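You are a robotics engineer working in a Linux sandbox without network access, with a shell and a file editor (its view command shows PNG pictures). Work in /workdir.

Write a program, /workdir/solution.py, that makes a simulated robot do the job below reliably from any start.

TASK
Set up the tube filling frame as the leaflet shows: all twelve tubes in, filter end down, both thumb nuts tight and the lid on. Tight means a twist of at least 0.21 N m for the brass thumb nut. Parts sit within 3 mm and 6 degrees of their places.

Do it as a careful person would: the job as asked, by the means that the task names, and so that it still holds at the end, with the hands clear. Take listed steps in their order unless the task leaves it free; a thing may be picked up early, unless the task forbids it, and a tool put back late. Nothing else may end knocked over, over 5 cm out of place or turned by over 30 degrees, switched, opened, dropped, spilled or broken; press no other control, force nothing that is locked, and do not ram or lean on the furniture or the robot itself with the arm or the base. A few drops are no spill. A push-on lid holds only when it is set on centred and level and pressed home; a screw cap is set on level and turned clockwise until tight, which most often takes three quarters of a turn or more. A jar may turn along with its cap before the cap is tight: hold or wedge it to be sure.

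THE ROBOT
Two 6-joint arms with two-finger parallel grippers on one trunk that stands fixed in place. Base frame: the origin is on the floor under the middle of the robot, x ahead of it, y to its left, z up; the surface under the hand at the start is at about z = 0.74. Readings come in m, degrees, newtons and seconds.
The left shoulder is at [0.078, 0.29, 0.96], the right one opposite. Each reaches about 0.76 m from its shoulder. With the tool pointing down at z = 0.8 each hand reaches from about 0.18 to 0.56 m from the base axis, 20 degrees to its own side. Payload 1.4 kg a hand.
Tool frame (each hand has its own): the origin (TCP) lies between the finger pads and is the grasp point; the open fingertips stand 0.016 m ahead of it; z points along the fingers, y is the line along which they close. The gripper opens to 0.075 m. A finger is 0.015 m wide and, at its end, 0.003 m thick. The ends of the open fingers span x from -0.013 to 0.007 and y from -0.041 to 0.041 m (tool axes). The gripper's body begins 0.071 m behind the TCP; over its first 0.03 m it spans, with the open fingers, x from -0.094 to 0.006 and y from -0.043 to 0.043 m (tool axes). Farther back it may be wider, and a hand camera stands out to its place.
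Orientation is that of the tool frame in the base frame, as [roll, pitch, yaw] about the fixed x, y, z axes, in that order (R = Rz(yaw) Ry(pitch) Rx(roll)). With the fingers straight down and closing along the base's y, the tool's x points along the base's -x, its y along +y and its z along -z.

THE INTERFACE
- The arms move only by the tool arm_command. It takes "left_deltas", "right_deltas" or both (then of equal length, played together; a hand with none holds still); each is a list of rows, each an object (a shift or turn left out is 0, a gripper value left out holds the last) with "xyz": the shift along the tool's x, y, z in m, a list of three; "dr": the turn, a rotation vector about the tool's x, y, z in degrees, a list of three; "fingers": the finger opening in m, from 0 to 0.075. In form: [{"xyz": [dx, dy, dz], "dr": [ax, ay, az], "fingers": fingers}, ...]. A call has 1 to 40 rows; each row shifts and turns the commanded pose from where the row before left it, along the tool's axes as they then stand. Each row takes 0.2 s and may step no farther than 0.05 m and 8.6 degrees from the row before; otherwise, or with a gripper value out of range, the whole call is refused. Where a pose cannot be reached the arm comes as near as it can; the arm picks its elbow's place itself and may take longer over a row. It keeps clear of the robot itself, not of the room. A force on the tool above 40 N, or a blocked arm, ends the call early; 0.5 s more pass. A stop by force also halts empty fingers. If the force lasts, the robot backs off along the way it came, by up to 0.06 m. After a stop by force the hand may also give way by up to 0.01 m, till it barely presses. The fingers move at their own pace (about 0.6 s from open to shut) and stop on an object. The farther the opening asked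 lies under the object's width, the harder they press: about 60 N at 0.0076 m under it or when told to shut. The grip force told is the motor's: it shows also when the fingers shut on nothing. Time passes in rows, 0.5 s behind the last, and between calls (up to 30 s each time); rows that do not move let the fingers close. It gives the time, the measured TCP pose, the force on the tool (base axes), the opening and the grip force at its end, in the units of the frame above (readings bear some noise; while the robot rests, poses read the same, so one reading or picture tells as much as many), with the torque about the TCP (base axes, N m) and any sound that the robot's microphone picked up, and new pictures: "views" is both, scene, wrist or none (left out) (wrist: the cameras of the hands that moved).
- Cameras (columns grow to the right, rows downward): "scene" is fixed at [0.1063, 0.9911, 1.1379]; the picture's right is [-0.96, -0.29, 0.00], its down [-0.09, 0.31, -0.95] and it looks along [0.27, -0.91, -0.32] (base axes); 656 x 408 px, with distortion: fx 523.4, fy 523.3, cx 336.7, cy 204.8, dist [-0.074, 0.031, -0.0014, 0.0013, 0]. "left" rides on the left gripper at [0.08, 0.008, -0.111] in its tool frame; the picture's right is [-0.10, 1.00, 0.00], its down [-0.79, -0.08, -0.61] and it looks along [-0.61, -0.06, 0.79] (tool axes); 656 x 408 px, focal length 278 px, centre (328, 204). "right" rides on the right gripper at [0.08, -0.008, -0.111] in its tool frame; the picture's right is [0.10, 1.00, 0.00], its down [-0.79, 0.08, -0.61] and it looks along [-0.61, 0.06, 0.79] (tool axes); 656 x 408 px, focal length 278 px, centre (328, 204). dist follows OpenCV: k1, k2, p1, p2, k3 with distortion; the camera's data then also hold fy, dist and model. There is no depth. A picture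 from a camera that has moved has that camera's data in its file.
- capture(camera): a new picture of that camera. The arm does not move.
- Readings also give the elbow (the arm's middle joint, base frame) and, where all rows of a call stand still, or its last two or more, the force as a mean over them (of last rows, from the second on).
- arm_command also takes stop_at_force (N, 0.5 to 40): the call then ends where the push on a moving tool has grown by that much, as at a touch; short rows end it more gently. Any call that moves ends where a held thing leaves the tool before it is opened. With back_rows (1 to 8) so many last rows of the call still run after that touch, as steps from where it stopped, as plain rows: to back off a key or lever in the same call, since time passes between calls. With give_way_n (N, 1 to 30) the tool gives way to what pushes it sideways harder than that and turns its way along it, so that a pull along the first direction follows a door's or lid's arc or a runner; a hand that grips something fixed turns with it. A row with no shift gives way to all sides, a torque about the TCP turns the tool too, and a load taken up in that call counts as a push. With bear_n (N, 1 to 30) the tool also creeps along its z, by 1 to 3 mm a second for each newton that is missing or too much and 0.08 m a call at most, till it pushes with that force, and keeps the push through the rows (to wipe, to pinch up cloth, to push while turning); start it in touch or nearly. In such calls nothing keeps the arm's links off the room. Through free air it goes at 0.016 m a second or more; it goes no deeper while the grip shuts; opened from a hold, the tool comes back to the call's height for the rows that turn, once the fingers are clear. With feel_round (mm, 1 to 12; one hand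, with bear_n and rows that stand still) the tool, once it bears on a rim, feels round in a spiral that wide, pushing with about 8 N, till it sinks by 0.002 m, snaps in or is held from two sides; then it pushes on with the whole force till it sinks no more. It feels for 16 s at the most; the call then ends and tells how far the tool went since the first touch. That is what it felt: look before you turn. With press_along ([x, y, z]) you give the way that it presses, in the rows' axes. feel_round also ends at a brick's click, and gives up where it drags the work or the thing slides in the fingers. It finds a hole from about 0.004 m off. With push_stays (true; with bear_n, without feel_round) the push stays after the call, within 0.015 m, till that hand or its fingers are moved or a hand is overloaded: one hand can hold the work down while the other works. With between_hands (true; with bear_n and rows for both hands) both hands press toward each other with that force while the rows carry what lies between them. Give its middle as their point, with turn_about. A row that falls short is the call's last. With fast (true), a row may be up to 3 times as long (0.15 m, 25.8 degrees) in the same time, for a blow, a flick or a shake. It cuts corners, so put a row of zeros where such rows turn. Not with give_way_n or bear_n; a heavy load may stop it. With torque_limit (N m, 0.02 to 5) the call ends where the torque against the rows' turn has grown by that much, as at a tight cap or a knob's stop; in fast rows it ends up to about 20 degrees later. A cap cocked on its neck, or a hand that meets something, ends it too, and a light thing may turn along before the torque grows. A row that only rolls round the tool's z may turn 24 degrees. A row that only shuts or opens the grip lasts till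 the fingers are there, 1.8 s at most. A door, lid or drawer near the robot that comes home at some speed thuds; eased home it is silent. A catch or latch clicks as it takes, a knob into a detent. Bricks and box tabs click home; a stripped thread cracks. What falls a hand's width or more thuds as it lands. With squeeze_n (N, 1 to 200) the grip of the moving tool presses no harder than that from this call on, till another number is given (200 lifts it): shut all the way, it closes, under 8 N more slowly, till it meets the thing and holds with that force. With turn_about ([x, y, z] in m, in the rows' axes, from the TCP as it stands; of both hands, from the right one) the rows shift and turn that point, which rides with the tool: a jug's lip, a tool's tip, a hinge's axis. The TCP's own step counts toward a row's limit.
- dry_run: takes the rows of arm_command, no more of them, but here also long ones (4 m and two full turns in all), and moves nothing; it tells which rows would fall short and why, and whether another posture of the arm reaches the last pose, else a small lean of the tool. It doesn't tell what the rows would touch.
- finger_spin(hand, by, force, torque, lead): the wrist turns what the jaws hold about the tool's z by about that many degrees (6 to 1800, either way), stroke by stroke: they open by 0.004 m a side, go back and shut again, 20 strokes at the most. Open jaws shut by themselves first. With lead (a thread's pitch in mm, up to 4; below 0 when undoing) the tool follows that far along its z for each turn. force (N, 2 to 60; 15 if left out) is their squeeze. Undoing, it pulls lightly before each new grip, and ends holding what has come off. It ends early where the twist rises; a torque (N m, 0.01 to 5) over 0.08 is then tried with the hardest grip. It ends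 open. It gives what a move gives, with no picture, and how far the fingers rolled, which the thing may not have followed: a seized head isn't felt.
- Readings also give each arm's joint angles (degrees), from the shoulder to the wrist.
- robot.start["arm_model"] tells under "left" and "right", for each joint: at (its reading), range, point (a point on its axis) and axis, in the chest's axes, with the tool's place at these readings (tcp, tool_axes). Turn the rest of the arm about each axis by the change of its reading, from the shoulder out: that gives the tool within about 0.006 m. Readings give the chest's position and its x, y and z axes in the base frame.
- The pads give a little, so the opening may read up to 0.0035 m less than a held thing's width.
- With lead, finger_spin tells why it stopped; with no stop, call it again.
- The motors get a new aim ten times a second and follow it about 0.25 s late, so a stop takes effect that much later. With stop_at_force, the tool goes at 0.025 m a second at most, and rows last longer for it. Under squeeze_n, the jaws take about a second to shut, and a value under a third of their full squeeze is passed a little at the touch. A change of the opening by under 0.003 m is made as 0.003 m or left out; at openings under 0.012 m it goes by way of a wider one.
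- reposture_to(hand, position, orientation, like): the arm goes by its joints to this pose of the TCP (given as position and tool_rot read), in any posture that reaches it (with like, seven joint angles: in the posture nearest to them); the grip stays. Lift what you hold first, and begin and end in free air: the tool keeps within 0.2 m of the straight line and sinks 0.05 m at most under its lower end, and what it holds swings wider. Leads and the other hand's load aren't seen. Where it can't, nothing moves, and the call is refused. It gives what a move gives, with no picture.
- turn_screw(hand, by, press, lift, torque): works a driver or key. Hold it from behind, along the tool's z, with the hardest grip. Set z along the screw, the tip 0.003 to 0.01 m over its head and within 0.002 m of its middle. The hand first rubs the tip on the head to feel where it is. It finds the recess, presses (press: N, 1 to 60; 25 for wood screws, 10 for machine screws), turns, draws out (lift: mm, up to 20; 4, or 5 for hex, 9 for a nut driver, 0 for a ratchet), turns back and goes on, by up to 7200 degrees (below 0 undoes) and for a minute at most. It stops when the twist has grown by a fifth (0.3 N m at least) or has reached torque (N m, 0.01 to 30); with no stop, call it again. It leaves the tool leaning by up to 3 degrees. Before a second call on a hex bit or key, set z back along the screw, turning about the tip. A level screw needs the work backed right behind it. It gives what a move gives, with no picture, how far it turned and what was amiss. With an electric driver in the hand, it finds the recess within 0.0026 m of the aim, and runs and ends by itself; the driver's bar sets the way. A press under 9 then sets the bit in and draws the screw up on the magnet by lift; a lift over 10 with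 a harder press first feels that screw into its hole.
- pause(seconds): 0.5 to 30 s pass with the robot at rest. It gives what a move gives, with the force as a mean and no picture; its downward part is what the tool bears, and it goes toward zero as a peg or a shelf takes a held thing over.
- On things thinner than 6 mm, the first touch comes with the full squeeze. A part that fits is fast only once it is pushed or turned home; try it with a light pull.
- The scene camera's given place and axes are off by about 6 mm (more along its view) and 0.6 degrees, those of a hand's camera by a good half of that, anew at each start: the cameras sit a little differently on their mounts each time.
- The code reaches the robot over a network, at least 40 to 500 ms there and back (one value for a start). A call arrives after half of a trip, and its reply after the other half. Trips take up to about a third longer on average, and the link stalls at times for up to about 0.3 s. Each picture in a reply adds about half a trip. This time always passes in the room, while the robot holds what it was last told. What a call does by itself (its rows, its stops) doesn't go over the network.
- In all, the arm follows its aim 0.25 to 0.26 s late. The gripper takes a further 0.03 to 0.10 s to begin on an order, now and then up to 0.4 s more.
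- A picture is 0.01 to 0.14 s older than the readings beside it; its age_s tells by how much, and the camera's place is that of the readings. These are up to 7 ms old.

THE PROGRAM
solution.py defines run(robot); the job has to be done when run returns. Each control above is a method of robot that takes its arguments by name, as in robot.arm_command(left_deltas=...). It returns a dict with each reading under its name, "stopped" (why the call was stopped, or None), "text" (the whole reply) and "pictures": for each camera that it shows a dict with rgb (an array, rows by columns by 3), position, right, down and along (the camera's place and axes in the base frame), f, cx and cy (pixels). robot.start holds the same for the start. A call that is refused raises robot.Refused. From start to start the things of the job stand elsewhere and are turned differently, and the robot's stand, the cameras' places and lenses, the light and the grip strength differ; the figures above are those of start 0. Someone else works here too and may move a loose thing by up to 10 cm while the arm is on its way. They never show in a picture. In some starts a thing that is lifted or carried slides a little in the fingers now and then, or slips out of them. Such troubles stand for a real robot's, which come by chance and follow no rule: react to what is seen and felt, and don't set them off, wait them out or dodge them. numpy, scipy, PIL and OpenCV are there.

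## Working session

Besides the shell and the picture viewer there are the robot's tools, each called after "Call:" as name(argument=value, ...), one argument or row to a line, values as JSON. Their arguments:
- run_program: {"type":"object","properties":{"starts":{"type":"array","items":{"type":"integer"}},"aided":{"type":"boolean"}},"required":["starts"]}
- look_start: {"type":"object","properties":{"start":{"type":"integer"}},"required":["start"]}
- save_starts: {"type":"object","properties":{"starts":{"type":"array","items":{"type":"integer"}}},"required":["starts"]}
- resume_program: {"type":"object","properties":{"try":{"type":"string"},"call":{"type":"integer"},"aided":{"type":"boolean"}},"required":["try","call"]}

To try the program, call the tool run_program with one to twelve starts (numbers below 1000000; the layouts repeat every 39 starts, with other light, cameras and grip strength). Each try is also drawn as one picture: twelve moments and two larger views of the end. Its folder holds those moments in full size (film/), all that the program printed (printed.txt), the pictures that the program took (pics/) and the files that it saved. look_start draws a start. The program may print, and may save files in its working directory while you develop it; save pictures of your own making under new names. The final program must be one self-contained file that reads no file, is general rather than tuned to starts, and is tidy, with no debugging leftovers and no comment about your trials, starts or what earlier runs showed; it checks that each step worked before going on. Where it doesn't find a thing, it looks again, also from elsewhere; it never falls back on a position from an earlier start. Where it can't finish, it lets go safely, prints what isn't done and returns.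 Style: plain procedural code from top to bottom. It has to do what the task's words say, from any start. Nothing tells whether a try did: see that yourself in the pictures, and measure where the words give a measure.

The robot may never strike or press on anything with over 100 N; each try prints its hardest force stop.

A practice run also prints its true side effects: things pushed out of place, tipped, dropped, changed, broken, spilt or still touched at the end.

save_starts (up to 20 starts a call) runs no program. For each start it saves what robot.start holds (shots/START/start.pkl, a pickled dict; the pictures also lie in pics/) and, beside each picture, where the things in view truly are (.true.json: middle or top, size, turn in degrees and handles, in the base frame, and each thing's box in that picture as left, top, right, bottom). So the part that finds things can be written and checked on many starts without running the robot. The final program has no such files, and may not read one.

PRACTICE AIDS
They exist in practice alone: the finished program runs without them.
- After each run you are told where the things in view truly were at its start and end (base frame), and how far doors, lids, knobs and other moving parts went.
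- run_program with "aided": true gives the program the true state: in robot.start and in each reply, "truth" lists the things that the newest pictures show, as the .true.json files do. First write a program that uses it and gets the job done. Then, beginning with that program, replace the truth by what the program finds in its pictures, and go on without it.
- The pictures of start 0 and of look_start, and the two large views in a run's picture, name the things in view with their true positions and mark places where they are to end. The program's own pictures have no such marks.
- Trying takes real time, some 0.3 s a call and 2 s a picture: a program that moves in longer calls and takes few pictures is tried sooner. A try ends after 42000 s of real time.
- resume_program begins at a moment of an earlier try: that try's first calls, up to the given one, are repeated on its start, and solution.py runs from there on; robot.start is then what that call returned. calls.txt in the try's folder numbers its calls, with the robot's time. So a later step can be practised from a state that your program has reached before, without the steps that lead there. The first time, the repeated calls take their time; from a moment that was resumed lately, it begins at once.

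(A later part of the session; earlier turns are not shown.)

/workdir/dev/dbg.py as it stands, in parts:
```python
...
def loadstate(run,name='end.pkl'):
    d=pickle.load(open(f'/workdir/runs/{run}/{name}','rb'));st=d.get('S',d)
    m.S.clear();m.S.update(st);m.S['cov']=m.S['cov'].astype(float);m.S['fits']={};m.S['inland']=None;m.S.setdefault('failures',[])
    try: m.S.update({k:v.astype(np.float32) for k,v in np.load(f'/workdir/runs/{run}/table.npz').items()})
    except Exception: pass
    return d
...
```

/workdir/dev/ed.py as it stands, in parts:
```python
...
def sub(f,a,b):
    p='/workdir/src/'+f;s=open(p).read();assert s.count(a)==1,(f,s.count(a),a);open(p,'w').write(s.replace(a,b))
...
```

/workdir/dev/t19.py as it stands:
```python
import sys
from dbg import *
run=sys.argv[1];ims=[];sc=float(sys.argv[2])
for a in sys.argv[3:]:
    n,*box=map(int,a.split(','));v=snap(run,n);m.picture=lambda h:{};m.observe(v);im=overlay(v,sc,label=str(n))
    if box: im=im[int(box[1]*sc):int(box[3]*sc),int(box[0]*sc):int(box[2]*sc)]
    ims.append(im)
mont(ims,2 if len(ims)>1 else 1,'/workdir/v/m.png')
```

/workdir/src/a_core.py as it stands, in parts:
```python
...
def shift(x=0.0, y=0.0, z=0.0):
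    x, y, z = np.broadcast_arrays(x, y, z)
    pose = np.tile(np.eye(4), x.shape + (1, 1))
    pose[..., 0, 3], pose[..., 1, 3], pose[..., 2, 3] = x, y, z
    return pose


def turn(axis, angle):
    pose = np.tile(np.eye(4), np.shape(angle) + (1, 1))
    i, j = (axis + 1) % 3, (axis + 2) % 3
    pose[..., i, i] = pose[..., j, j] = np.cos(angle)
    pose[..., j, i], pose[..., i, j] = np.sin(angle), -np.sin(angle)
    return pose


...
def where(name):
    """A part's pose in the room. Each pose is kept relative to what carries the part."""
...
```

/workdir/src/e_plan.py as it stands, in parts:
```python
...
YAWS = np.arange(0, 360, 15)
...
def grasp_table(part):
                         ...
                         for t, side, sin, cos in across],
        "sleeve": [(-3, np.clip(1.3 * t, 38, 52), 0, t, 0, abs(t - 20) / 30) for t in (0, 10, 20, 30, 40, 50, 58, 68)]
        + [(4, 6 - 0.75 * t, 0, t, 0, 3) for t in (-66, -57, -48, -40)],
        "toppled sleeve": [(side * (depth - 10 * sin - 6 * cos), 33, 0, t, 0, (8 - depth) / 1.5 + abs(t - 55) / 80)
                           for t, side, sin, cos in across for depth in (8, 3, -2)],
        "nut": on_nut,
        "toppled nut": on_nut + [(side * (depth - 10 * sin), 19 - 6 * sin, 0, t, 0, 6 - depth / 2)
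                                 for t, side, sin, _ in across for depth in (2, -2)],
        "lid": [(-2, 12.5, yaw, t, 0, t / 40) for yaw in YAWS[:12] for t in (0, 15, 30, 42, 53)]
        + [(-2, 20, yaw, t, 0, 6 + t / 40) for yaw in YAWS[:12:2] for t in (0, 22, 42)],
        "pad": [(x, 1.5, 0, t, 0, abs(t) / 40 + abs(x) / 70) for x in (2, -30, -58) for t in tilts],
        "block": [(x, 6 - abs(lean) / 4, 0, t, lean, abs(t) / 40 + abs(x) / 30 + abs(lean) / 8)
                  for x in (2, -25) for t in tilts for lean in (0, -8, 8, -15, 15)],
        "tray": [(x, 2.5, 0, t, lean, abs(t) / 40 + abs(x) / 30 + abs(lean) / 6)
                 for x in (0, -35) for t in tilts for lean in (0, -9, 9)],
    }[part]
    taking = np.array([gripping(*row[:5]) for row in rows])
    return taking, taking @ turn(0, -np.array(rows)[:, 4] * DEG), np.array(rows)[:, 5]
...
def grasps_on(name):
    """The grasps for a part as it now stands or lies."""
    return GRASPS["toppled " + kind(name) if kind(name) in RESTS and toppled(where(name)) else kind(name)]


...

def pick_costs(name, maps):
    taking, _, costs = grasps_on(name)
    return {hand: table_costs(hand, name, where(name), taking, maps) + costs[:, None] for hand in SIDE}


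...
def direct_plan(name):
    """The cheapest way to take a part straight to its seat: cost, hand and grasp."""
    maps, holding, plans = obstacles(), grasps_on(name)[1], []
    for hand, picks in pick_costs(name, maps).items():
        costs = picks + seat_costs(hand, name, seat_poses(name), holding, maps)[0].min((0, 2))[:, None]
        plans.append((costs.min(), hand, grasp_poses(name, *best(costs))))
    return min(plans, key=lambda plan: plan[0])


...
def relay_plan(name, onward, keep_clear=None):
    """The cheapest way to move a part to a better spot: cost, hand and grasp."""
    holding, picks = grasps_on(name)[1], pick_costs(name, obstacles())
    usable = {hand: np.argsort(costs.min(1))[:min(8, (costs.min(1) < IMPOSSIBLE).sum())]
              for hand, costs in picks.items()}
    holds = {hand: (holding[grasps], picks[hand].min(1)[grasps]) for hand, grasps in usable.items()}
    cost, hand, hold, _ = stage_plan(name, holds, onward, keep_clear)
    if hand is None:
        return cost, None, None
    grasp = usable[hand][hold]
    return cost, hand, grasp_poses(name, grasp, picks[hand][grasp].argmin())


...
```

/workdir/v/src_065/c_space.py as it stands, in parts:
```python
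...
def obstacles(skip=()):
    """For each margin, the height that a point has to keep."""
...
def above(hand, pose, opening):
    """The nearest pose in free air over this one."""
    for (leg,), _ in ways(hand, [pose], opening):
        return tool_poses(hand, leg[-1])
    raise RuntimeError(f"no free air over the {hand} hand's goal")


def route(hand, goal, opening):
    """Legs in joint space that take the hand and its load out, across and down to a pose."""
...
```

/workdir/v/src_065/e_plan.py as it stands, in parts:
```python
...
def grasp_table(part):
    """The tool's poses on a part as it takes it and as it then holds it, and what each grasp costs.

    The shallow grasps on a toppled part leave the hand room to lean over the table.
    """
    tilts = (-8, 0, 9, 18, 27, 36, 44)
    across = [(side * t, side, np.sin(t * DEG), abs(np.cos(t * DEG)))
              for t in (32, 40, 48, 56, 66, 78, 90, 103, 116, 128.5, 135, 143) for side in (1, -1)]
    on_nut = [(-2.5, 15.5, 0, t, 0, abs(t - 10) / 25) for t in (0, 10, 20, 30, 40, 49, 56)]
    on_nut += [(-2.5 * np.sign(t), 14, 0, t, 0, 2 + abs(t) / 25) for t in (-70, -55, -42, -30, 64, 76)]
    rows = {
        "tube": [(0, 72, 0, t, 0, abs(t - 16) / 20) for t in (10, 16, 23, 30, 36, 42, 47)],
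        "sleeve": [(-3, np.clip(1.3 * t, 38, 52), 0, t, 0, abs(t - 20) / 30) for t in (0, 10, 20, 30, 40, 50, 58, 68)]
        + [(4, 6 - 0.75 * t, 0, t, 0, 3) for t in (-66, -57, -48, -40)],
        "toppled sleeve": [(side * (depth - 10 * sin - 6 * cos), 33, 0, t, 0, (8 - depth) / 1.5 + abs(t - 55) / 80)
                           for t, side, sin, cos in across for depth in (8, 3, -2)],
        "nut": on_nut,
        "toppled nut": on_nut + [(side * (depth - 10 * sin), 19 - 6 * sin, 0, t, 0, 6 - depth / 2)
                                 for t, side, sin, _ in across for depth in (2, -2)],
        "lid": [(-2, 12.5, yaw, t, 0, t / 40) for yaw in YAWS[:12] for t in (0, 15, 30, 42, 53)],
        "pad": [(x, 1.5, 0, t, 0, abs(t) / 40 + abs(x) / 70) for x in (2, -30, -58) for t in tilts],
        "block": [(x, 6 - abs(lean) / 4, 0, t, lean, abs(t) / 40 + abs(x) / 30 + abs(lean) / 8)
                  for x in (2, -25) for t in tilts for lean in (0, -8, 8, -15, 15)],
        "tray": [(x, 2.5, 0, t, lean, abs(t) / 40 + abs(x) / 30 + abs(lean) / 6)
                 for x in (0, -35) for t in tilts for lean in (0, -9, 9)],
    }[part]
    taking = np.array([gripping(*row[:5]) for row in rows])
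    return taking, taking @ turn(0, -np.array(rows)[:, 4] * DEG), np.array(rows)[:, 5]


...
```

```bash
cd /workdir/dev; sed -n 328,342p ../src/e_plan.py; grep -n "def toppled" -A4 ../src/*.py; sed -n 205,253p ../src/c_space.py; cat ../src/d_move.py | sed -n 150,235p
```

```text
def tow_plan(name, goal_costs, proven):
    """Up to four tows that bring a part to a good pose, and the loose parts that are in their way.

    A tow is its post, its way, and the part's states along it. A plan counts once its last pose is proven.
    The base's tail may trail to either side, so narrow ways cost more for it.
    """
    maps = obstacles()
    loose = [other for other in children(None) if other not in (name, "rack", "base")
             and min(costs.min() for costs in pick_costs(other, maps).values()) < IMPOSSIBLE]
    room = distance_from((part_heights(standing(loose + family(name))) > 0) | (S["ground"] > 0))
    owners = sum((distance_from(part_heights([other]) > 0) < (38 if name == "base" else 20)) << i
                 for i, other in enumerate(loose)) + np.zeros(GRID_SHAPE, int)
    tolls = np.array([sum(1.5 + (other in LONG_PARTS) for i, other in enumerate(loose) if hit >> i & 1)
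../src/a_core.py:267:def toppled(pose):
../src/a_core.py-268-    return pose[2, 2] < 0.9
../src/a_core.py-269-
../src/a_core.py-270-
../src/a_core.py-271-def where_with_jacobian(name):
    return legs


def load_points(hand, opening):
    """Points of a hand and of what it holds, in the tool's frame."""
    held = [apply(S["pose"][name], part_points(name)) for name in children(hand)]
    return np.vstack([hand_points(hand, opening)] + held)


def escape(hand):
    """For a hand with no plain way up: the steepest of many short joint moves that end in free air."""
    maps, points, start = obstacles(), load_points(hand, S["opening"][hand]), angles_now(hand)
    legs = np.linspace(start, start + S["random"].normal(0, (3, 8, 12, 8, 3, 3), (3000, 6)) * DEG, 10, axis=1)
    rooms = joint_room(hand, legs)
    legs = legs[(rooms.min(1) > min(rooms[0, 0], 0) - 0.2 * DEG) & (rooms[:, -1] > 2 * DEG)]
    steps = apply(tool_poses(hand, legs[:, 1]), points[::20]) - apply(tool(hand), points[::20])
    for leg in legs[np.argsort(-unit(steps)[..., 2].min(1))]:
        if crowding(hand, leg[-1:], points, maps, 1)[0] == 0:
            touching, gaps = crowding(hand, leg, points, maps, 0), arm_gap(hand, leg)
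            if touching.max() == touching[0] and gaps.min() > min(60, gaps[0] - 1):
                return leg
    raise RuntimeError(f"no free air over the {hand} hand")


def ways(hand, poses, opening):
    """For wide margins and then for narrow ones: the ways out of these poses, with what is needed to join them."""
    maps, points = obstacles(), load_points(hand, opening)
    for level in (2, 1):
        legs = [way_out(hand, pose, points, maps, level) for pose in poses]
        if all(leg is not None for leg in legs):
            yield legs, (points, maps, level)


def above(hand, pose, opening):
    """The nearest pose in free air over this one."""
    for (leg,), _ in ways(hand, [pose], opening):
        return tool_poses(hand, leg[-1])
    raise RuntimeError(f"no free air over the {hand} hand's goal")


def route(hand, goal, opening):
    """Legs in joint space that take the hand and its load out, across and down to a pose."""
    for (out, back), space in ways(hand, (tool(hand), goal), opening):
        across = connect(hand, out[-1], back[-1], *space)
        if across:
            return [out] + across + [back[::-1]]
    raise RuntimeError(f"no free way for the {hand} hand")


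    change = np.pad(np.linalg.solve(arm.T @ arm + 25 ** 2 * np.eye(3), arm.T @ miss), (0, 3))
    if abs(change).max() > 15 * DEG:
        raise RuntimeError(f"the {hand} hand is far from its aim")
    drive(hand, S["joints"][hand] + np.linspace(0, change, 2 + int(length(miss) / 4)), rest=0)


def settle(hand, goal, point=(0, 0, 0), within=1.0, turned=1.5):
    """Correct the tool till a point of it is where the goal has it. Gives whether it was there already.

    The elbow comes to rest somewhere else after every move, so its share of the miss is only partly made up for.
    """
    for attempt in range(5):
        miss, scatter = apply(goal, point) - apply(tool(hand), point), ELBOW_SCATTER * levers(hand, point)[:, 2]
        weighted = np.linalg.solve(within ** 2 * np.diag([1, 1, 4]) + np.outer(scatter, scatter), miss)
        if length(to_step(inverse(tool(hand)) @ goal)[:3]) > turned * DEG and attempt < 3:
            slide(hand, goal, 4, rest=2)
        elif miss @ weighted > 1:
            creep(hand, point, 0.9 * miss - 0.35 * scatter * (scatter @ weighted))
        else:
            return attempt == 0
    return False


def park(hand):
    goal = pointing(230, 440 * SIDE[hand], 270, 35 * SIDE[hand])
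    if length(tool(hand)[:3, 3] - goal[:3, 3]) > 40:
        travel(hand, goal)


# ---------------------------------------------------------------- looking

# x, y, z, yaw, tilt and lean of the left hand; the right one mirrors them
SURVEY = ((290, 130, 245, -5, 0, 0), (440, 110, 215, -20, 18, 0), (480, 330, 215, -70, 15, -12),
          (520, 380, 215, 15, 22, 0), (340, 230, 215, 60, 0, 10), (280, 440, 235, -10, -6, 0))


def fit_all(view, names):
    view["shares"].update({name: fit(view, name) for name in list(names)})


def missing():
    return [name for name in PARTS[:10] if name not in S["pose"]]


def pin_room(name):
    """Pictures tell only how things lie to each other. Take one part's pose as given, lest all drift off the map."""
    jacobian = where_with_jacobian(name)[1]
    cross = S["cov"] @ jacobian.T
    shrink(cross, jacobian @ cross, np.diag(spread((90, 90, 0.1), (0.7, 0.7, 100)) ** -2))


def survey():
    """Look over the table with both hands, find all parts and learn the errors of the arms."""
    S["ground"] = with_robot(160)
    for hand in SIDE:
        fit(make_view(hand, S["robot"].start["pictures"][hand]), hand)
    for hand in SIDE:
        fit(set_fingers(hand, 0, 5, look=True, squeeze_n=10), hand)
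    prior, views = remember(), []
    park("right")
    for hand, side in SIDE.items():
        for x, y, z, yaw, tilt, lean in SURVEY[::side]:
            views.append(travel(hand, pointing(x, side * y, z, side * yaw, tilt, side * lean), look=True))
        park(hand)
    for number, play in enumerate((8, 4, 1, 1)):
        S["fits"].clear()
        for view in views:
            age_filter(view["hand"], np.inf, play)
            fit_all(view, S["pose"])
            for name in missing():
                if name in ("block", "pad", "lid", "base") and number < 3:
                    note_camera(view)
                    detect([view], name)
            note_camera(view)
        if number == 2:
            map_table(views)
            for name, _ in itertools.product(missing(), range(3)):
                if name not in S["pose"]:
                    detect(views, name)
        else:
            solve_afresh(views, prior, max(1, play / 2))
    map_table(views)
    for name in children(None)[:1]:
        pin_room(name)
```

```bash
cd /workdir/dev; export PYTHONPATH=.:$PYTHONPATH; sed -n 155,175p ../src/c_space.py; sed -n 342,383p ../src/e_plan.py | grep -n maps; cat > e1.py <<'E'
from ed import *
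sub('e_plan.py','''def pick_costs(name, maps):
    taking, _, costs = grasps_on(name)
''','''def pick_costs(name):
    """For each hand, the cost of taking a part, by grasp and turn. The lid's grasps clear it however it leans."""
    taking, _, costs = grasps_on(name)
    maps = obstacles([name] if name == "lid" else [])
''')
sub('e_plan.py','''maps, holding, plans = obstacles(), grasps_on(name)[1], []
    for hand, picks in pick_costs(name, maps).items():''','''maps, holding, plans = obstacles([name]), grasps_on(name)[1], []
    for hand, picks in pick_costs(name).items():''')
sub('e_plan.py','pick_costs(name, obstacles())','pick_costs(name)')
sub('e_plan.py','pick_costs(other, maps)','pick_costs(other)')
sub('e_plan.py','''(0, 15, 30, 42, 53)]
        + [(-2, 20, yaw, t, 0, 6 + t / 40) for yaw in YAWS[:12:2] for t in (0, 22, 42)],''','''(0, 15, 30, 42, 53)],''')
E
python3 e1.py; python3 -c "import build"; cat > t142.py <<'E'
from dbg import *
loadstate('066_start1290')
c,h,g=m.direct_plan('lid');print(c,h)
goal=m.where('lid')@g[0];print(goal)
a=m.above(h,goal,40);print(a[:3,3])
print([len(l) for l in m.route(h,a,40)])
print([len(l) for l in m.route(h,m.shift(0,0,14)@goal,40)])
E
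python3 t142.py
```

```text
def way_out(hand, pose, points, maps, level):
    """The way from a pose up into free air, as joint angles.

    Where it has to, it bends toward the shoulder or back along the fingers; a narrow way may also bend aside.
    """
    rises, room = np.arange(0, 240, 8), min(0, joint_room(hand, true_joints(hand, pose)))
    rooms = (room - 0.2 * DEG, max(room - 2.5 * DEG, -3.5 * DEG))
    inward, slants = (SHOULDER[hand] - pose)[:3, 3], np.array((45, -45, 90, -90) if level == 1 else ())
    backs = unit(np.vstack([inward, -pose[:3, 2], apply(turn(2, slants * DEG), inward)])[:, :2])
    bends = ((0, 0), (0.25, 40), (0.25, 16), (0.7, 40), (0.7, 16), (1.5, 40), (0.7, 0), (0.7, 72))
    for least_room, back, (slope, knee) in itertools.product(rooms, backs, bends):
        angles = true_joints(hand, shift(*np.outer(back, slope * np.maximum(rises - knee, 0)), rises) @ pose)
        angles = angles[np.cumprod(joint_room(hand, angles) > least_room) > 0]
        free = np.flatnonzero(crowding(hand, angles, points, maps, level) == 0)
        if len(free) and not (slope and crowding(hand, angles[1 + knee // 8:free[0] + 1], points, maps, 0).any()):
            return angles[:free[0] + 1]
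    return None


0.8742975450106432 left
[[ -0.75   0.58   0.32 434.97]
 [  0.63   0.77   0.1   79.36]
 [ -0.18   0.28  -0.94 188.07]
 [  0.     0.     0.     1.  ]]
[434.97  79.36 244.07]
[1, 11, 1]
[1, 12, 7]
```

```bash
cd /workdir/dev; export PYTHONPATH=.:$PYTHONPATH; sed -n '/^def tow_plan/,/^def tow_ends/p' ../src/e_plan.py; grep -n "detect\|DROP tube\|search tube\|= 0\.[0-9]" ../runs/066_start1293/trace.txt | sed -n 1,60p | cut -c1-150
```

```text
def tow_plan(name, goal_costs, proven):
    """Up to four tows that bring a part to a good pose, and the loose parts that are in their way.

    A tow is its post, its way, and the part's states along it. A plan counts once its last pose is proven.
    The base's tail may trail to either side, so narrow ways cost more for it.
    """
    maps = obstacles()
    loose = [other for other in children(None) if other not in (name, "rack", "base")
             and min(costs.min() for costs in pick_costs(other).values()) < IMPOSSIBLE]
    room = distance_from((part_heights(standing(loose + family(name))) > 0) | (S["ground"] > 0))
    owners = sum((distance_from(part_heights([other]) > 0) < (38 if name == "base" else 20)) << i
                 for i, other in enumerate(loose)) + np.zeros(GRID_SHAPE, int)
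    tolls = np.array([sum(1.5 + (other in LONG_PARTS) for i, other in enumerate(loose) if hit >> i & 1)
                      for hit in range(1 << len(loose))])
    outline, pose, reach = outline_points(name), where(name), 715 if name == "base" else 750
    needed = min(18, room[cells(apply(pose, outline))].min() - 1)
    beam = [(0.0, np.r_[pose[:2, 3], heading(pose)], 0, [])]
    plans = [(goal_costs(pose[None])[0], 0, [])]
    for _ in range(4):
        origins, posts, angles = (each.ravel() for each in np.meshgrid(range(len(beam)), POSTS, YAWS * DEG))
        ways, hits = np.c_[np.cos(angles), np.sin(angles)], np.array([each[2] for each in beam])[origins]
        paths, alive, ends = [np.array([each[1] for each in beam])[origins]], np.ones(len(origins), bool), []
        reached, least_inland, narrows = np.ones((2, len(origins)), bool), -np.inf, []
        for step in range(22):
            poses = flat(*paths[-1].T)
            points, index = (poses @ shift(posts))[:, :2, 3], cells(apply(poses, outline))
            for i, hand in enumerate(SIDE):
                away = points - SHOULDER[hand][:2, 3]
                reached[i] &= (length(away) < reach) & (length(away) > 240) & ((unit(away) * ways).sum(1) < 0.4)
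            pulled = ((points - poses[:, :2, 3]) * ways).sum(1) > -45
            inland = S["inland"][index].min(1)
            alive &= reached.any(0) & pulled & (room[index].min(1) > needed) & (inland > least_inland)
            least_inland = np.maximum(least_inland, np.minimum(-12, inland - 3))
            hits = hits | np.bitwise_or.reduce(owners[index], 1) * (step > 1)
            ends += [(i, step, hits[i]) for i in np.flatnonzero(alive) if step > 1 and step % 2 == 0]
            narrows.append(ramp(room[index].min(1), 55, 10) ** 2 * (name == "base") * TOW_STEP / 100)
            paths.append(tow_step(name, paths[-1], posts, ways))
        if not ends:
            break
        paths, (tows, steps, hits) = np.array(paths), np.array(ends).T
        states = paths[steps, tows]
        spent = np.array([each[0] for each in beam])[origins[tows]] + 1 + steps * TOW_STEP / 300
        spent += np.cumsum(narrows, 0)[steps, tows]
        order = np.argsort(spent + tolls[hits])
        order = order[np.unique((states[order] / (14, 14, 0.13)).round(), axis=0, return_index=True)[1]]
        totals = spent[order] + tolls[hits[order]] + in_batches(goal_costs, flat(*states[order].T))
        ranked = [(total, i, beam[origins[k]][3] + [(posts[k], ways[k], paths[:steps[i] + 1, k])])
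                  for total, i, k in sorted(zip(totals, order, tows[order]))]
        plans += [(total, hits[i], moves) for total, i, moves in ranked[:300]]
        varied = np.unique([(states[i] / (45, 45, 0.35)).round() for _, i, _ in ranked], axis=0, return_index=True)[1]
        beam = [(spent[i], states[i], hits[i], moves) for _, i, moves in (ranked[k] for k in sorted(varied)[:45])]
    return first_sound_plan(name, sorted(plans, key=lambda plan: plan[0]), loose, proven)


def tow_ends(post, path):
95:c154 p50 t377   DROP tube 1 [537. 413.  25.]
99:c159 p50 t385   search tube 1
102:c161 p52 t389    detect (,) tube 1 [535.5 412.8] 170
103:c161 p52 t389     = 0.79
126:c189 p65 t453    search tube 1
129:c191 p67 t460     detect (,) tube 1 [418.7  47.2] 170
132:c192 p68 t464     detect (,,) tube 1 [418.7  47.2] 170
133:c192 p68 t464      = 0.91
139:c195 p71 t475     detect (,,,) tube 1 [418.7  47.2] 220
140:c195 p71 t475      = 0.66
146:c198 p74 t485     detect (,,,) tube 1 [418.7  47.2] 280
147:c198 p74 t485      = 0.95
153:c201 p77 t494     detect (,,,) tube 1 [418.7  47.2] 360
154:c201 p77 t494      = 0.72
160:c204 p80 t509     detect (,,,) tube 1 [418.7  47.2] 760
163:c205 p81 t514     detect (,,,) tube 1 [418.7  47.2] 760
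166:c206 p82 t518     detect (,,,) tube 1 [418.7  47.2] 760
169:c207 p83 t523     detect (,,,) tube 1 [418.7  47.2] 760
170:c207 p83 t523      = 0.65
172:c208 p84 t530      detect ({}) tube 1 [259.1  46. ] 130
178:c210 p86 t538     detect (,,,) tube 1 [418.7  47.2] 760
179:c210 p86 t538      = 0.57
181:c211 p87 t544      detect ({}) tube 1 [ 263.3 -230.9] 130
184:c212 p88 t547      detect ({}) tube 1 [ 263.3 -230.9] 130
189:c213 p89 t550     detect (,,,) tube 1 [418.7  47.2] 760
194:c215 p89 t553   search tube 1
197:c217 p91 t560    detect (,) tube 1 [ 263.3 -230.9] 170
198:c217 p91 t560     = 0.72
200:c218 p92 t563     detect ({}) tube 1 [259.1 -72. ] 130
206:c220 p94 t569    detect (,,) tube 1 [ 263.3 -230.9] 170
207:c220 p94 t569     = 0.67
209:c221 p95 t573     detect ({}) tube 1 [258.4 -86.3] 130
212:c222 p96 t575     detect ({}) tube 1 [258.4 -86.3] 130
217:c223 p97 t578    detect (,,,) tube 1 [ 263.3 -230.9] 220
218:c223 p97 t578     = 0.89
220:c224 p98 t583     detect ({}) tube 1 [275.7 -55.8] 130
223:c225 p99 t586     detect ({}) tube 1 [275.7 -55.8] 130
228:c226 p100 t590    detect (,,,) tube 1 [ 263.3 -230.9] 280
229:c226 p100 t590     = 0.77
231:c227 p101 t593     detect ({}) tube 1 [250.1 -27.2] 130
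234:c228 p102 t595     detect ({}) tube 1 [250.  -27.1] 130
239:c229 p103 t600    detect (,,,) tube 1 [ 263.3 -230.9] 360
240:c229 p103 t600     = 0.76
242:c230 p104 t603     detect ({}) tube 1 [250.5 -24.9] 130
245:c231 p105 t606     detect ({}) tube 1 [250.4 -24.9] 130
250:c232 p106 t609    detect (,,,) tube 1 [ 263.3 -230.9] 760
251:c232 p106 t609     = 0.79
253:c233 p107 t615     detect ({}) tube 1 [251.9 -42.7] 130
256:c234 p108 t619     detect ({}) tube 1 [251.9 -42.7] 130
261:c235 p109 t626    detect (,,,) tube 1 [ 263.3 -230.9] 760
262:c235 p109 t626     = 0.74
264:c236 p110 t633     detect ({}) tube 1 [250.9 -49.6] 130
267:c237 p111 t636     detect ({}) tube 1 [250.8 -49.6] 130
272:c238 p112 t640    detect (,,,) tube 1 [ 263.3 -230.9] 760
273:c238 p112 t640     = 0.77
275:c239 p113 t644     detect ({}) tube 1 [250.4 -47.9] 130
276:c239 p113 t644      = 0.79
279:c242 p115 t654    detect ({}) tube 1 [203.5 -39. ] 130
284:c244 p116 t659      detect ({}) tube 1 [203.5 -39. ] 130
287:c245 p117 t664      detect ({}) tube 1 [203.5 -39. ] 130
```

```bash
cd /workdir/runs; sed -n 95,135p 066_start1293/trace.txt | cut -c1-170; grep -n "sit in the hand" 066_start12*/trace.txt | grep PRINT
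```

```text
c154 p50 t377   DROP tube 1 [537. 413.  25.]
c157 p50 t383   PRINT Trying again: injected slip
c157 p50 t383   recover
c157 p50 t383    forget tube 1
c159 p50 t385   search tube 1
c160 p51 t387     see l 0 bad:  
c161 p52 t389     see l 0 bad:  
c161 p52 t389    detect (,) tube 1 [535.5 412.8] 170
c161 p52 t389     = 0.79
c161 p52 t389    confirm tube 1
c163 p54 t392      see l 0 bad: t1 
c165 p56 t395      see l 1 bad:  
c165 p56 t395   pick left tube 1 (<14,0,84>,<14,0,84>)
c166 p57 t398     see l 1 bad:  
c171 p57 t406    grip left tube 1
c172 p57 t409     = None open 6.5 grip 46.5 F [-2.4, -1.7, 5.9] T [-0.03, 0.19, 0.06]
c175 p59 t413     see l 0 bad: t1  held tube 1 BAD [664.5 468.3  91.5]
c177 p61 t417     see r 3 bad: t1  held tube 1 BAD [664.7 468.5  92.3]
c177 p61 t417    RAISE the tube doesn't sit in the hand as it should
c177 p61 t417   PRINT Trying again: the tube doesn't sit in the hand as 
c177 p61 t417   recover
c179 p61 t420   put_in_frame left tube 1
c179 p61 t420   put_on_table left tube 1 {}
c182 p62 t435     see l 14 bad: t1  held tube 1 BAD [414.2  46.   94.8]
c184 p62 t440    let_go left tube 1 None <419,47,0> #6
c186 p63 t444      see l 15 bad: t1 
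c186 p63 t444   locate tube 1
c186 p63 t444    confirm tube 1
c188 p64 t450      see l 15 bad: block t1 
c189 p65 t453      see l 7 bad: t1 
c189 p65 t453     forget tube 1
c189 p65 t453    search tube 1
c190 p66 t455      see l 12 bad:  
c191 p67 t460      see l 9 bad:  
c191 p67 t460     detect (,) tube 1 [418.7  47.2] 170
c191 p67 t460      = 0
c192 p68 t464      see l 7 bad:  
c192 p68 t464     detect (,,) tube 1 [418.7  47.2] 170
c192 p68 t464      = 0.91
c192 p68 t464     confirm tube 1
c193 p69 t469       see l 6 bad:  
066_start1287/trace.txt:183:c206 p88 t550   PRINT Trying again: the tube doesn't sit in the hand as 
066_start1287/trace.txt:197:c227 p95 t606   PRINT Trying again: the tube doesn't sit in the hand as 
066_start1287/trace.txt:457:c418 p192 t1107   PRINT Trying again: the nut doesn't sit in the hand as i
066_start1287/trace.txt:497:c464 p208 t1218   PRINT Trying again: the lid doesn't sit in the hand as i
066_start1293/trace.txt:114:c177 p61 t417   PRINT Trying again: the tube doesn't sit in the hand as 
066_start1293/trace.txt:426:c384 p172 t986   PRINT Trying again: the tube doesn't sit in the hand as 
```

```bash
cd /workdir/dev; export PYTHONPATH=.:$PYTHONPATH; python3 t19.py 066_start1293 1 56 57 59 61 62 63 2>&1 | tail -5
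```

```text
(no output)
```

View /workdir/v/m.png

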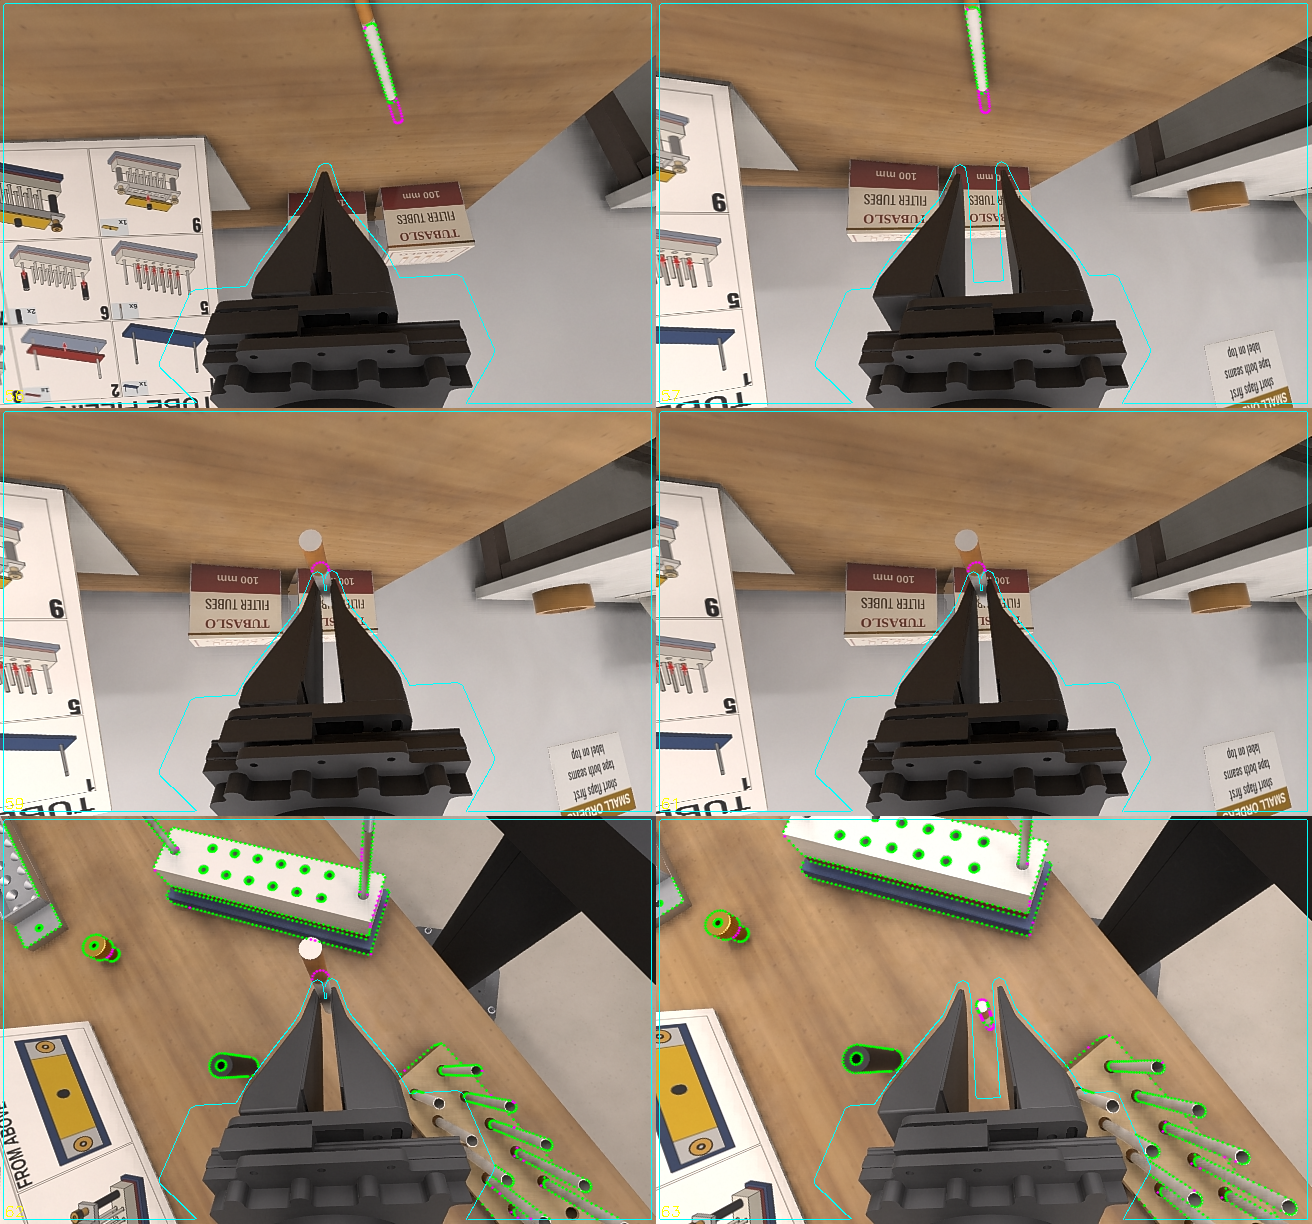

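```bash
cd /workdir; grep -n '"tube"' src/a_core.py; sed -n '/^SOLIDS/,/^}/p' src/a_core.py; sed -n '/^RESTS/,/^}/p' src/a_core.py; sed -n 1,12p src/b_see.py; sed -n 35,67p src/b_see.py; sed -n 105,142p src/b_see.py; sed -n 178,258p src/b_see.py
```

```text
211:    "tube": [("rod", PAPER, 0, 0, 3.92, 3.92, 30, 100), ("rod", CORK, 0, 0, 3.92, 3.92, 0, 30)],
229:    "tube": [shift(65, 0, 3.9) @ turn(1, -90 * DEG)],
233:MASS = {"base": 0, "pad": 0.13, "block": 0.45, "tube": 0, "sleeve": 0.03, "tray": 0.35, "nut": 0.06, "lid": 0.06}
SOLIDS = {
    "base": [("box", BLUE, 0, 0, 134.7, 39.4, 0.8, 14.5)] + [("rod", ANY, x, 0, 4, 4, 15, 149.6) for x in POSTS],
    "pad": [("box", RED, 0, 0, 128, 28, 0.5, 8)],
    "block": [("box", PALE, 0, 0, 128, 28, 0.6, 30)],
    "rack": [("box", ANY, 0, 0, 100, 37, 0, 29.5)],
    "tube": [("rod", PAPER, 0, 0, 3.92, 3.92, 30, 100), ("rod", CORK, 0, 0, 3.92, 3.92, 0, 30)],
    "sleeve": [("rod", BLACK, 0, 0, 11, 11, 0.3, 71)],
    "tray": [("plate", PALE, 0, 0, 127.8, 27.6, 0, 8.5)]
    + [("wall", PALE, 0, y, 88, 1.4, 9, 22.4) for y in (-26.4, 26.4)]
    + [("wall", ANY, x, 0, 1.2, 25, 9, 22.4) for x in (-86.2, 86.2)],
    "nut": [("rod", BRASS, 0, 0, 14.25, 14.25, 16, 27), ("rod", BRASS, 0, 0, 9, 9, 0, 16)],
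    "lid": [("plate", YELLOW, 0, 0, 88, 28, 0, 10), ("rod", BLACK, 0, 0, 9.9, 9.9, 10, 29.3)],
}
RESTS = {
    "tube": [shift(65, 0, 3.9) @ turn(1, -90 * DEG)],
    "sleeve": [shift(35.5, 0, 11) @ turn(1, -90 * DEG)],
    "nut": [shift(x, 0, z) @ turn(1, tilt * DEG) for x, z, tilt in ((-15, 14.25, 90), (-15, 8.6, 71.8), (0, 27, 180))],
}
# ---------------------------------------------------------------- shapes of the hand and the arm

# z, front edge, back edge and thickness of a finger
FINGER = np.array([(16, 7, -5, 1.4), (-12, 8, -32, 5.9), (-20, 8, -40, 8.7), (-38, 8, -60, 16.2), (-52, 8, -94, 21.9),
                   (-64, 8, -94, 25)])
# opposite corners of the left hand's body, its motor, the wrist, the camera's stalk and the camera
HAND_BOXES = (((-96, -45, -85), (6, 45, -62)), ((-94, -22, -107), (-73, 22, -85)), ((-73, -29, -150), (-15, 29, -85)),
              ((-15, -12, -130), (76, 18, -114)), ((76, -6, -132), (100, 22, -108)))
# link, centre and radius of balls that cover the arm up to the wrist
ARM_BALLS = ([(1, (0, 0, z), 50) for z in (90, 180, 264)] + [(2, (-60, 0, z), 42) for z in (20, 75, 130, 185)]
             + [(3, (0, 0, 0), 42), (3, (0, 0, 74), 38), (3, (-40, 0, 74), 36), (3, (-70, 0, 74), 36)])

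def ramp(values, low, high):
    return np.clip((values - low) / (high - low), 0, 1)


def wood_tone(view, tones):
    """The tone of the table's wood in a picture. A camera's first idea of it comes from the middle of the table."""
    hand, few = view["hand"], tones[::3, ::3].reshape(-1, 3)
    if hand not in S["wood"]:
        points = apply(inverse(view["camera"]), lattice((350, -500, 0), (650, 550, 0), 14))
        index = pixel_index(view, project(view, points))
        S["wood"][hand] = np.median(tones[index][(points[:, 2] > 50) & ~view["mask"][index]], 0)
    for window in (0.11, 0.07, 0.05):
        wood = (abs(few[:, :2] - S["wood"][hand][:2]).max(1) < window) & (few[:, 2] > 4.2)
        if wood.mean() > 0.03:
            S["wood"][hand] = np.median(few[wood], 0)
    return S["wood"][hand]


def colour_maps(view):
    """How well each pixel fits each colour, judged against the wood of the table."""
    logs = np.log(cv2.GaussianBlur(view["rgb"], (0, 0), 0.7) + 8)
    tones = np.stack([logs[..., 0] - logs[..., 1], logs[..., 1] - logs[..., 2], logs[..., 1]], -1)
    red, yellow, light = np.moveaxis(tones - wood_tone(view, tones), -1, 0)
    blue, cold = ramp(-yellow, 0.38, 0.5), ramp(-red - yellow, 0.16, 0.34)
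    glare = ramp(yellow - red, 0.04, 0.16) * ramp(light, 0.2, 0.35)
    brass = np.maximum(ramp(yellow, 0.16, 0.42), glare)
    return np.array([ramp(np.hypot(red, 0.75 * yellow), 0.17, 0.09) * ramp(light, -1.0, -0.7), blue,
                     ramp(red - yellow, 0.25, 0.55), brass, brass * ramp(light, -0.3, 0.05),
                     ramp(red + yellow, 0.1, 0.5), cold * (1 - blue) * ramp(light, -0.65, -0.3),
                     cold * (1 - blue) * ramp(light, -0.9, -0.5),
                     ramp(-light, 0.3, 0.7) * (1 - blue) * ramp(red, 0.25, 0.1), ramp(light, -1.2, 0.8),
                     np.zeros_like(red)], np.float16)

def pixel_index(view, pixels):
    rows, columns = view["mask"].shape
    return (pixels[..., 1] + 0.5).astype(int).clip(0, rows - 1), (pixels[..., 0] + 0.5).astype(int).clip(0, columns - 1)


def edge_table(part):
    """Rows of point, tangent, the two faces' normals, outward direction, colour, solid, edge number and spacing."""
    rows, up, number = [], np.array([0.0, 0, 1]), itertools.count()

    def add(points, tangent, first, second, outward, colour, solid):
        columns = [np.broadcast_to(v, points.shape) for v in (points, tangent, first, second, outward)]
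        tail = (colour, solid, next(number), length(points[1] - points[0]))
        rows.append(np.c_[np.hstack(columns), np.tile(tail, (len(points), 1))])

    def circle(count):
        angles = np.arange(count) * 2 * np.pi / count
        return np.c_[np.cos(angles), np.sin(angles), np.zeros(count)]

    for solid, (form, colour, x, y, half_x, half_y, bottom, top) in enumerate(SOLIDS[part]):
        centre, half = np.array([x, y, (bottom + top) / 2]), np.array([half_x, half_y, (top - bottom) / 2])
        if form == "rod":
            rim = circle(28 if half_x > 6 else 16)
            for end in (up, -up):
                add(centre + (rim + end) * half, np.cross(up, rim), end, rim, end + rim, colour, solid)
            continue
        for axis, a, b in itertools.product(range(3), (-1, 1), (-1, 1)):
            along, first, second = np.eye(3)[axis], a * np.eye(3)[(axis + 1) % 3], b * np.eye(3)[(axis + 2) % 3]
            count = int(half[axis] / 2.8)
            outer = form != "wall" or (first + second)[:2] @ (x, y) > 0
            if count > 1 and outer and (form == "box" or (first + second)[2] > 0):
                steps = (np.arange(count)[:, None] + 0.5) * 2 / count - 1
                faces = (first, second, first + second) if form == "box" else (up, 0, first + second - up)
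                add(centre + (first + second + steps * along) * half, along, *faces, colour, solid)
    for x, y, radius, z in HOLES.get(part, ()):
        rim = circle(16)
        add((x, y, z) + radius * rim, np.cross(up, rim), up if z else -up, 0, -rim, ANY if radius > 6 else LIGHT, 0)
    return np.vstack(rows)



def edge_rows(name, eye):
    """The rows of the edge table that show from a point, and the flanks of round solids; for a hand, its fingers."""
    if name in SIDE:
        zs = np.arange(10.0, -50, -1.5)
        ys = S["opening"][name] / 2 + np.interp(-zs, -FINGER[:, 0], FINGER[:, 3])
        return np.array([(8, side * y, z, 0, side * rise, -1.5, *[0, side, 0] * 3, BLACK, 0, side * (9 - z // 20), 1.5)
                         for y, z, rise in zip(ys, zs, np.gradient(ys)) for side in (-1, 1)])
    table = EDGES[kind(name)].copy()
    if name == "pad" and S["parent"][name] in SIDE:
        table[:, 1] *= S["opening"][S["parent"][name]] / 56
    if S["parent"][name] is not None:
        table[table[:, 15] == PALE, 15] = PAPER
    if name == "tray":
        table = table[(table[:, 15] != ANY) | (length(eye - table[:, :3]) < 200)]
    if name in NUTS:
        # where the neck meets the head, it is brass on brass
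        table = table[(table[:, 16] == 0) | (table[:, 2] < 8)]
    facing = (unit(eye - table[:, :3])[:, None] * table[:, 6:12].reshape(-1, 2, 3)).sum(2)
    mirroring = (table[:, 15] == BLUE) & (facing.max(1) < 0.3)
    rows = [table[((facing > 0.08).sum(1) == 1) & ~mirroring]]
    for solid, (form, colour, x, y, radius, _, bottom, top) in enumerate(SOLIDS[kind(name)]):
        offset = eye[:2] - (x, y)
        if form == "rod" and length(offset) > radius + 25:
            zs = np.arange(bottom + 3, top - 1, 4)
            for side in (-1, 1):
                angle = np.arctan2(offset[1], offset[0]) + side * np.arccos(radius / length(offset))
                out = (np.cos(angle), np.sin(angle), 0)
                row = np.tile((x + radius * out[0], y + radius * out[1], 0, 0, 0, 1, *out * 3, colour, solid,
                               40 + 2 * solid + (side > 0), 0), (len(zs), 1))
                row[:, 2], row[:, 18] = zs, 4 * np.cos(np.arctan2(eye[2] - zs, length(offset)))
                rows.append(row)
    return np.vstack(rows)


def outline(view, name, pose, blockers):
    """The visible edge points of a part whose pose is given in the camera's frame."""
    eye = inverse(pose)[:3, 3]
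    table = edge_rows(name, eye)
    points = apply(pose, table[:, :3])
    if name not in SIDE:
        seen = (points[:, 2] > 45) & ~view["mask"][pixel_index(view, project(view, points))]
        seen[seen] = ~hidden(blockers, points[seen], 10 * PARTS.index(name) + table[seen, 16])
        table, points = table[seen], points[seen]
    planes = np.cross(table[:, 3:6], table[:, :3] - eye)
    planes *= np.sign((planes * table[:, 12:15]).sum(1))[:, None]
    normals = planes @ pose[:2, :3].T
    scale = view["focal"] / points[:, 2]
    slopes = planes * (scale / (length(normals) + 1e-9))[:, None]
    return dict(local=table[:, :3], points=points, pixels=project(view, points), normals=unit(normals), scale=scale,
                slopes=np.c_[np.cross(table[:, :3], slopes), slopes], colour=table[:, 15].astype(int),
                edge=table[:, 17].astype(int), weight=np.minimum(1, table[:, 18] * scale / 3))


def sample(image, pixels):
    pixels = pixels.astype(np.float32)
    return cv2.remap(image, pixels[..., 0], pixels[..., 1], cv2.INTER_CUBIC, borderMode=cv2.BORDER_REPLICATE)


def find_edges(view, line, reach):
    """How far along its normal each edge point has a step from its colour, and whether it has one."""
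    steps = np.arange(-reach - 2, reach + 2.01, 0.5)
    pixels = line["pixels"][:, None] + steps[:, None] * line["normals"][:, None]
    along = line["normals"][:, None, ::-1] * (-0.8, 0.8)
    profile = np.mean([sample(view["rgb"], pixels + k * along) for k in (-1, 0, 1)], 0).clip(0, 255)
    linear = (profile / 255) ** 2.2
    slope = length(linear[:, 4:-2] - linear[:, 2:-4])
    contrast = length(profile[:, 6:-2] - profile[:, 2:-6])
    colour = view["maps"][(line["colour"][:, None], *pixel_index(view, pixels))]
    fall = np.where(line["colour"][:, None] == ANY, 0.3, colour[:, :-8] - colour[:, 8:])
    fall = np.maximum(fall, 0.15 * colour[:, :-8] * (line["colour"][:, None] == PAPER))
    peak = (slope[:, 1:-1] >= slope[:, 2:]) & (slope[:, 1:-1] > slope[:, :-2]) & (contrast > 10) & (fall > 0.05)
    score = peak * np.minimum(contrast, 60) * np.minimum(fall, 0.5) * np.exp(-(steps[4:-4] / reach) ** 2)
    rows, best = np.arange(len(score)), score.argmax(1)
    before, middle, after = (slope[rows, best + k] for k in range(3))
    offsets = steps[4:-4][best] + 0.25 * (before - after) / np.minimum(before - 2 * middle + after, -1e-9)
    found = score.max(1) > 0
    return np.where(found, offsets, 0), found
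```

```bash
cd /workdir/runs; for r in 066_start1287 066_start1290 066_start1293; do echo $r; grep -n "DROP tube\|pick .* tube\|PRINT\|put_on_table\|SKIP\|let_go .* tube" $r/trace.txt | cut -c1-110 | grep -v lid | head -48; done
```

```text
066_start1287
84:c89 p48 t273   pick left tube 12 (<-2,0,89>,<-2,0,89>)
89:c99 p50 t300   DROP tube 12 [400. 488.  25.]
90:c102 p50 t307   PRINT Trying again: injected slip
100:c107 p53 t317   pick left tube 12 (<15,-0,83>,<15,-0,83>)
120:c134 p63 t374    let_go left tube 12 block <448,63,23> #6
123:c136 p64 t378   pick left tube 10 (<-2,0,89>,<-2,0,89>)
128:c146 p66 t408   DROP tube 10 [503. 385.  25.]
129:c149 p66 t414   PRINT Trying again: injected slip
139:c154 p69 t425   pick left tube 10 (<15,-0,83>,<15,-0,83>)
157:c173 p77 t473    let_go left tube 10 block <423,51,23> #6
160:c175 p78 t477   pick left tube 8 (<-0,2,89>,<-0,2,89>)
165:c185 p80 t505   DROP tube 8 [384. 586.  25.]
166:c188 p80 t511   PRINT Trying again: injected slip
176:c194 p84 t522   pick left tube 8 (<15,-0,80>,<15,-0,80>)
183:c206 p88 t550   PRINT Trying again: the tube doesn't sit in the hand as 
186:c208 p88 t553   put_on_table left tube 8 {}
188:c212 p89 t573    let_go left tube 8 None <292,584,4> #6
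190:c214 p90 t577   pick left tube 8 (<14,0,84>,<14,0,84>)
197:c227 p95 t606   PRINT Trying again: the tube doesn't sit in the hand as 
200:c229 p95 t609   put_on_table left tube 8 {}
202:c233 p97 t622    let_go left tube 8 None <291,552,0> #6
245:c251 p113 t690   PRINT Trying again: the tube is nowhere to be seen
307:c270 p130 t771   pick left tube 8 (<15,-0,80>,<15,-0,80>)
344:c307 p142 t844    let_go left tube 8 block <437,88,23> #6
457:c418 p192 t1107   PRINT Trying again: the nut doesn't sit in the hand as i
460:c420 p192 t1110   put_on_table right nut 2 {}
491:c459 p205 t1209   PRINT Trying again: the right arm can't reach there
500:c470 p208 t1231   PRINT Trying again: injected slip
066_start1290
18:c37 p22 t135    put_on_table left sleeve 2 {} #550
93:c143 p55 t352   pick left tube 9 (<-0,-2,89>,<-0,-2,89>)
98:c153 p57 t379   DROP tube 9 [481. 428.  25.]
99:c156 p57 t385   PRINT Trying again: injected slip
109:c161 p60 t398   pick left tube 9 (<15,-0,73>,<15,-0,73>)
115:c170 p62 t423   put_on_table left tube 9 {}
117:c177 p63 t443    let_go left tube 9 None <466,401,4> #6
119:c179 p64 t447   pick left tube 9 (<15,-0,80>,<15,-0,80>)
142:c204 p74 t497    let_go left tube 9 block <467,102,24> #6
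145:c206 p75 t500   pick left tube 7 (<-0,-2,89>,<-0,-2,89>)
150:c215 p77 t527   DROP tube 7 [373. 611.  25.]
151:c218 p77 t532   PRINT Trying again: injected slip
161:c223 p80 t545   pick left tube 7 (<15,-0,73>,<15,-0,73>)
165:c235 p81 t573   PRINT Trying again: the fingers met 0 mm instead of the 
183:c245 p88 t593   pick left tube 7 (<14,-0,66>,<14,-0,66>)
189:c255 p90 t618   put_on_table left tube 7 {}
191:c261 p91 t636    let_go left tube 7 None <403,559,4> #6
193:c263 p92 t641   pick left tube 7 (<15,-0,85>,<15,-0,85>)
221:c294 p106 t704    let_go left tube 7 block <449,81,24> #6
224:c296 p107 t708   pick left tube 11 (<-0,-2,89>,<-0,-2,89>)
229:c305 p109 t733   DROP tube 11 [499. 381.  25.]
230:c308 p109 t738   PRINT Trying again: injected slip
240:c313 p112 t749   pick left tube 11 (<15,-0,73>,<15,-0,73>)
246:c325 p114 t778   put_on_table left tube 11 {}
248:c330 p115 t796    let_go left tube 11 None <469,352,4> #6
250:c332 p116 t800   pick left tube 11 (<15,0,78>,<15,0,78>)
256:c341 p118 t832   put_on_table left tube 11 {}
258:c344 p119 t848    let_go left tube 11 None <520,369,4> #6
260:c346 p120 t853   pick left tube 11 (<15,-0,80>,<15,-0,80>)
285:c369 p130 t906    let_go left tube 11 block <430,60,24> #6
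403:c503 p183 t1188   PRINT Trying again: injected slip
419:c520 p188 t1230   PRINT Trying again: injected slip
066_start1293
39:c93 p27 t241   PRINT Trying again: stopped in row 5 (left hand): the he
90:c143 p48 t351   pick left tube 1 (<-3,-3,89>,<-3,-3,89>)
95:c154 p50 t377   DROP tube 1 [537. 413.  25.]
96:c157 p50 t383   PRINT Trying again: injected slip
107:c165 p56 t395   pick left tube 1 (<14,0,84>,<14,0,84>)
114:c177 p61 t417   PRINT Trying again: the tube doesn't sit in the hand as 
117:c179 p61 t420   put_on_table left tube 1 {}
119:c184 p62 t440    let_go left tube 1 None <419,47,0> #6
192:c213 p89 t550   PRINT Trying again: the tube is nowhere to be seen
278:c239 p113 t644   pick left tube 1 (<-2,-3,89>,<-2,-3,89>)
290:c247 p117 t670   pick right tube 1 (<15,0,81>,<15,0,81>)
323:c261 p128 t728   pick left tube 1 (<-1,-4,89>,<-1,-4,89>)
342:c287 p137 t780    let_go left tube 1 block <417,-203,23> #6
345:c289 p138 t784   pick left tube 3 (<-4,-1,89>,<-4,-1,89>)
350:c298 p140 t808   DROP tube 3 [514. 212.  25.]
351:c301 p140 t814   PRINT Trying again: injected slip
361:c306 p143 t826   pick left tube 3 (<15,0,81>,<15,0,81>)
367:c313 p145 t844   put_on_table left tube 3 {}
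369:c319 p146 t857    let_go left tube 3 None <433,48,0> #6
372:c321 p147 t861   pick right tube 3 (<-1,1,89>,<-1,1,89>)
400:c355 p161 t922    let_go right tube 3 block <439,-185,23> #6
403:c357 p162 t926   pick left tube 5 (<-1,-3,89>,<-1,-3,89>)
408:c366 p164 t949   DROP tube 5 [475. 384.  25.]
409:c369 p164 t954   PRINT Trying again: injected slip
419:c374 p167 t964   pick left tube 5 (<14,0,84>,<14,0,84>)
426:c384 p172 t986   PRINT Trying again: the tube doesn't sit in the hand as 
429:c386 p172 t988   put_on_table left tube 5 {}
431:c391 p173 t1002    let_go left tube 5 None <561,480,0> #6
433:c393 p174 t1005   pick left tube 5 (<1,3,89>,<1,3,89>)
506:c424 p202 t1097   pick left tube 5 (<15,-0,80>,<15,-0,80>)
532:c446 p211 t1148    let_go left tube 5 block <400,-181,23> #6
674:c627 p274 t1474   PRINT Trying again: the right arm can't reach there
677:c631 p274 t1480   PRINT Trying again: the right arm can't reach there
680:c637 p274 t1492   PRINT Trying again: injected slip
```

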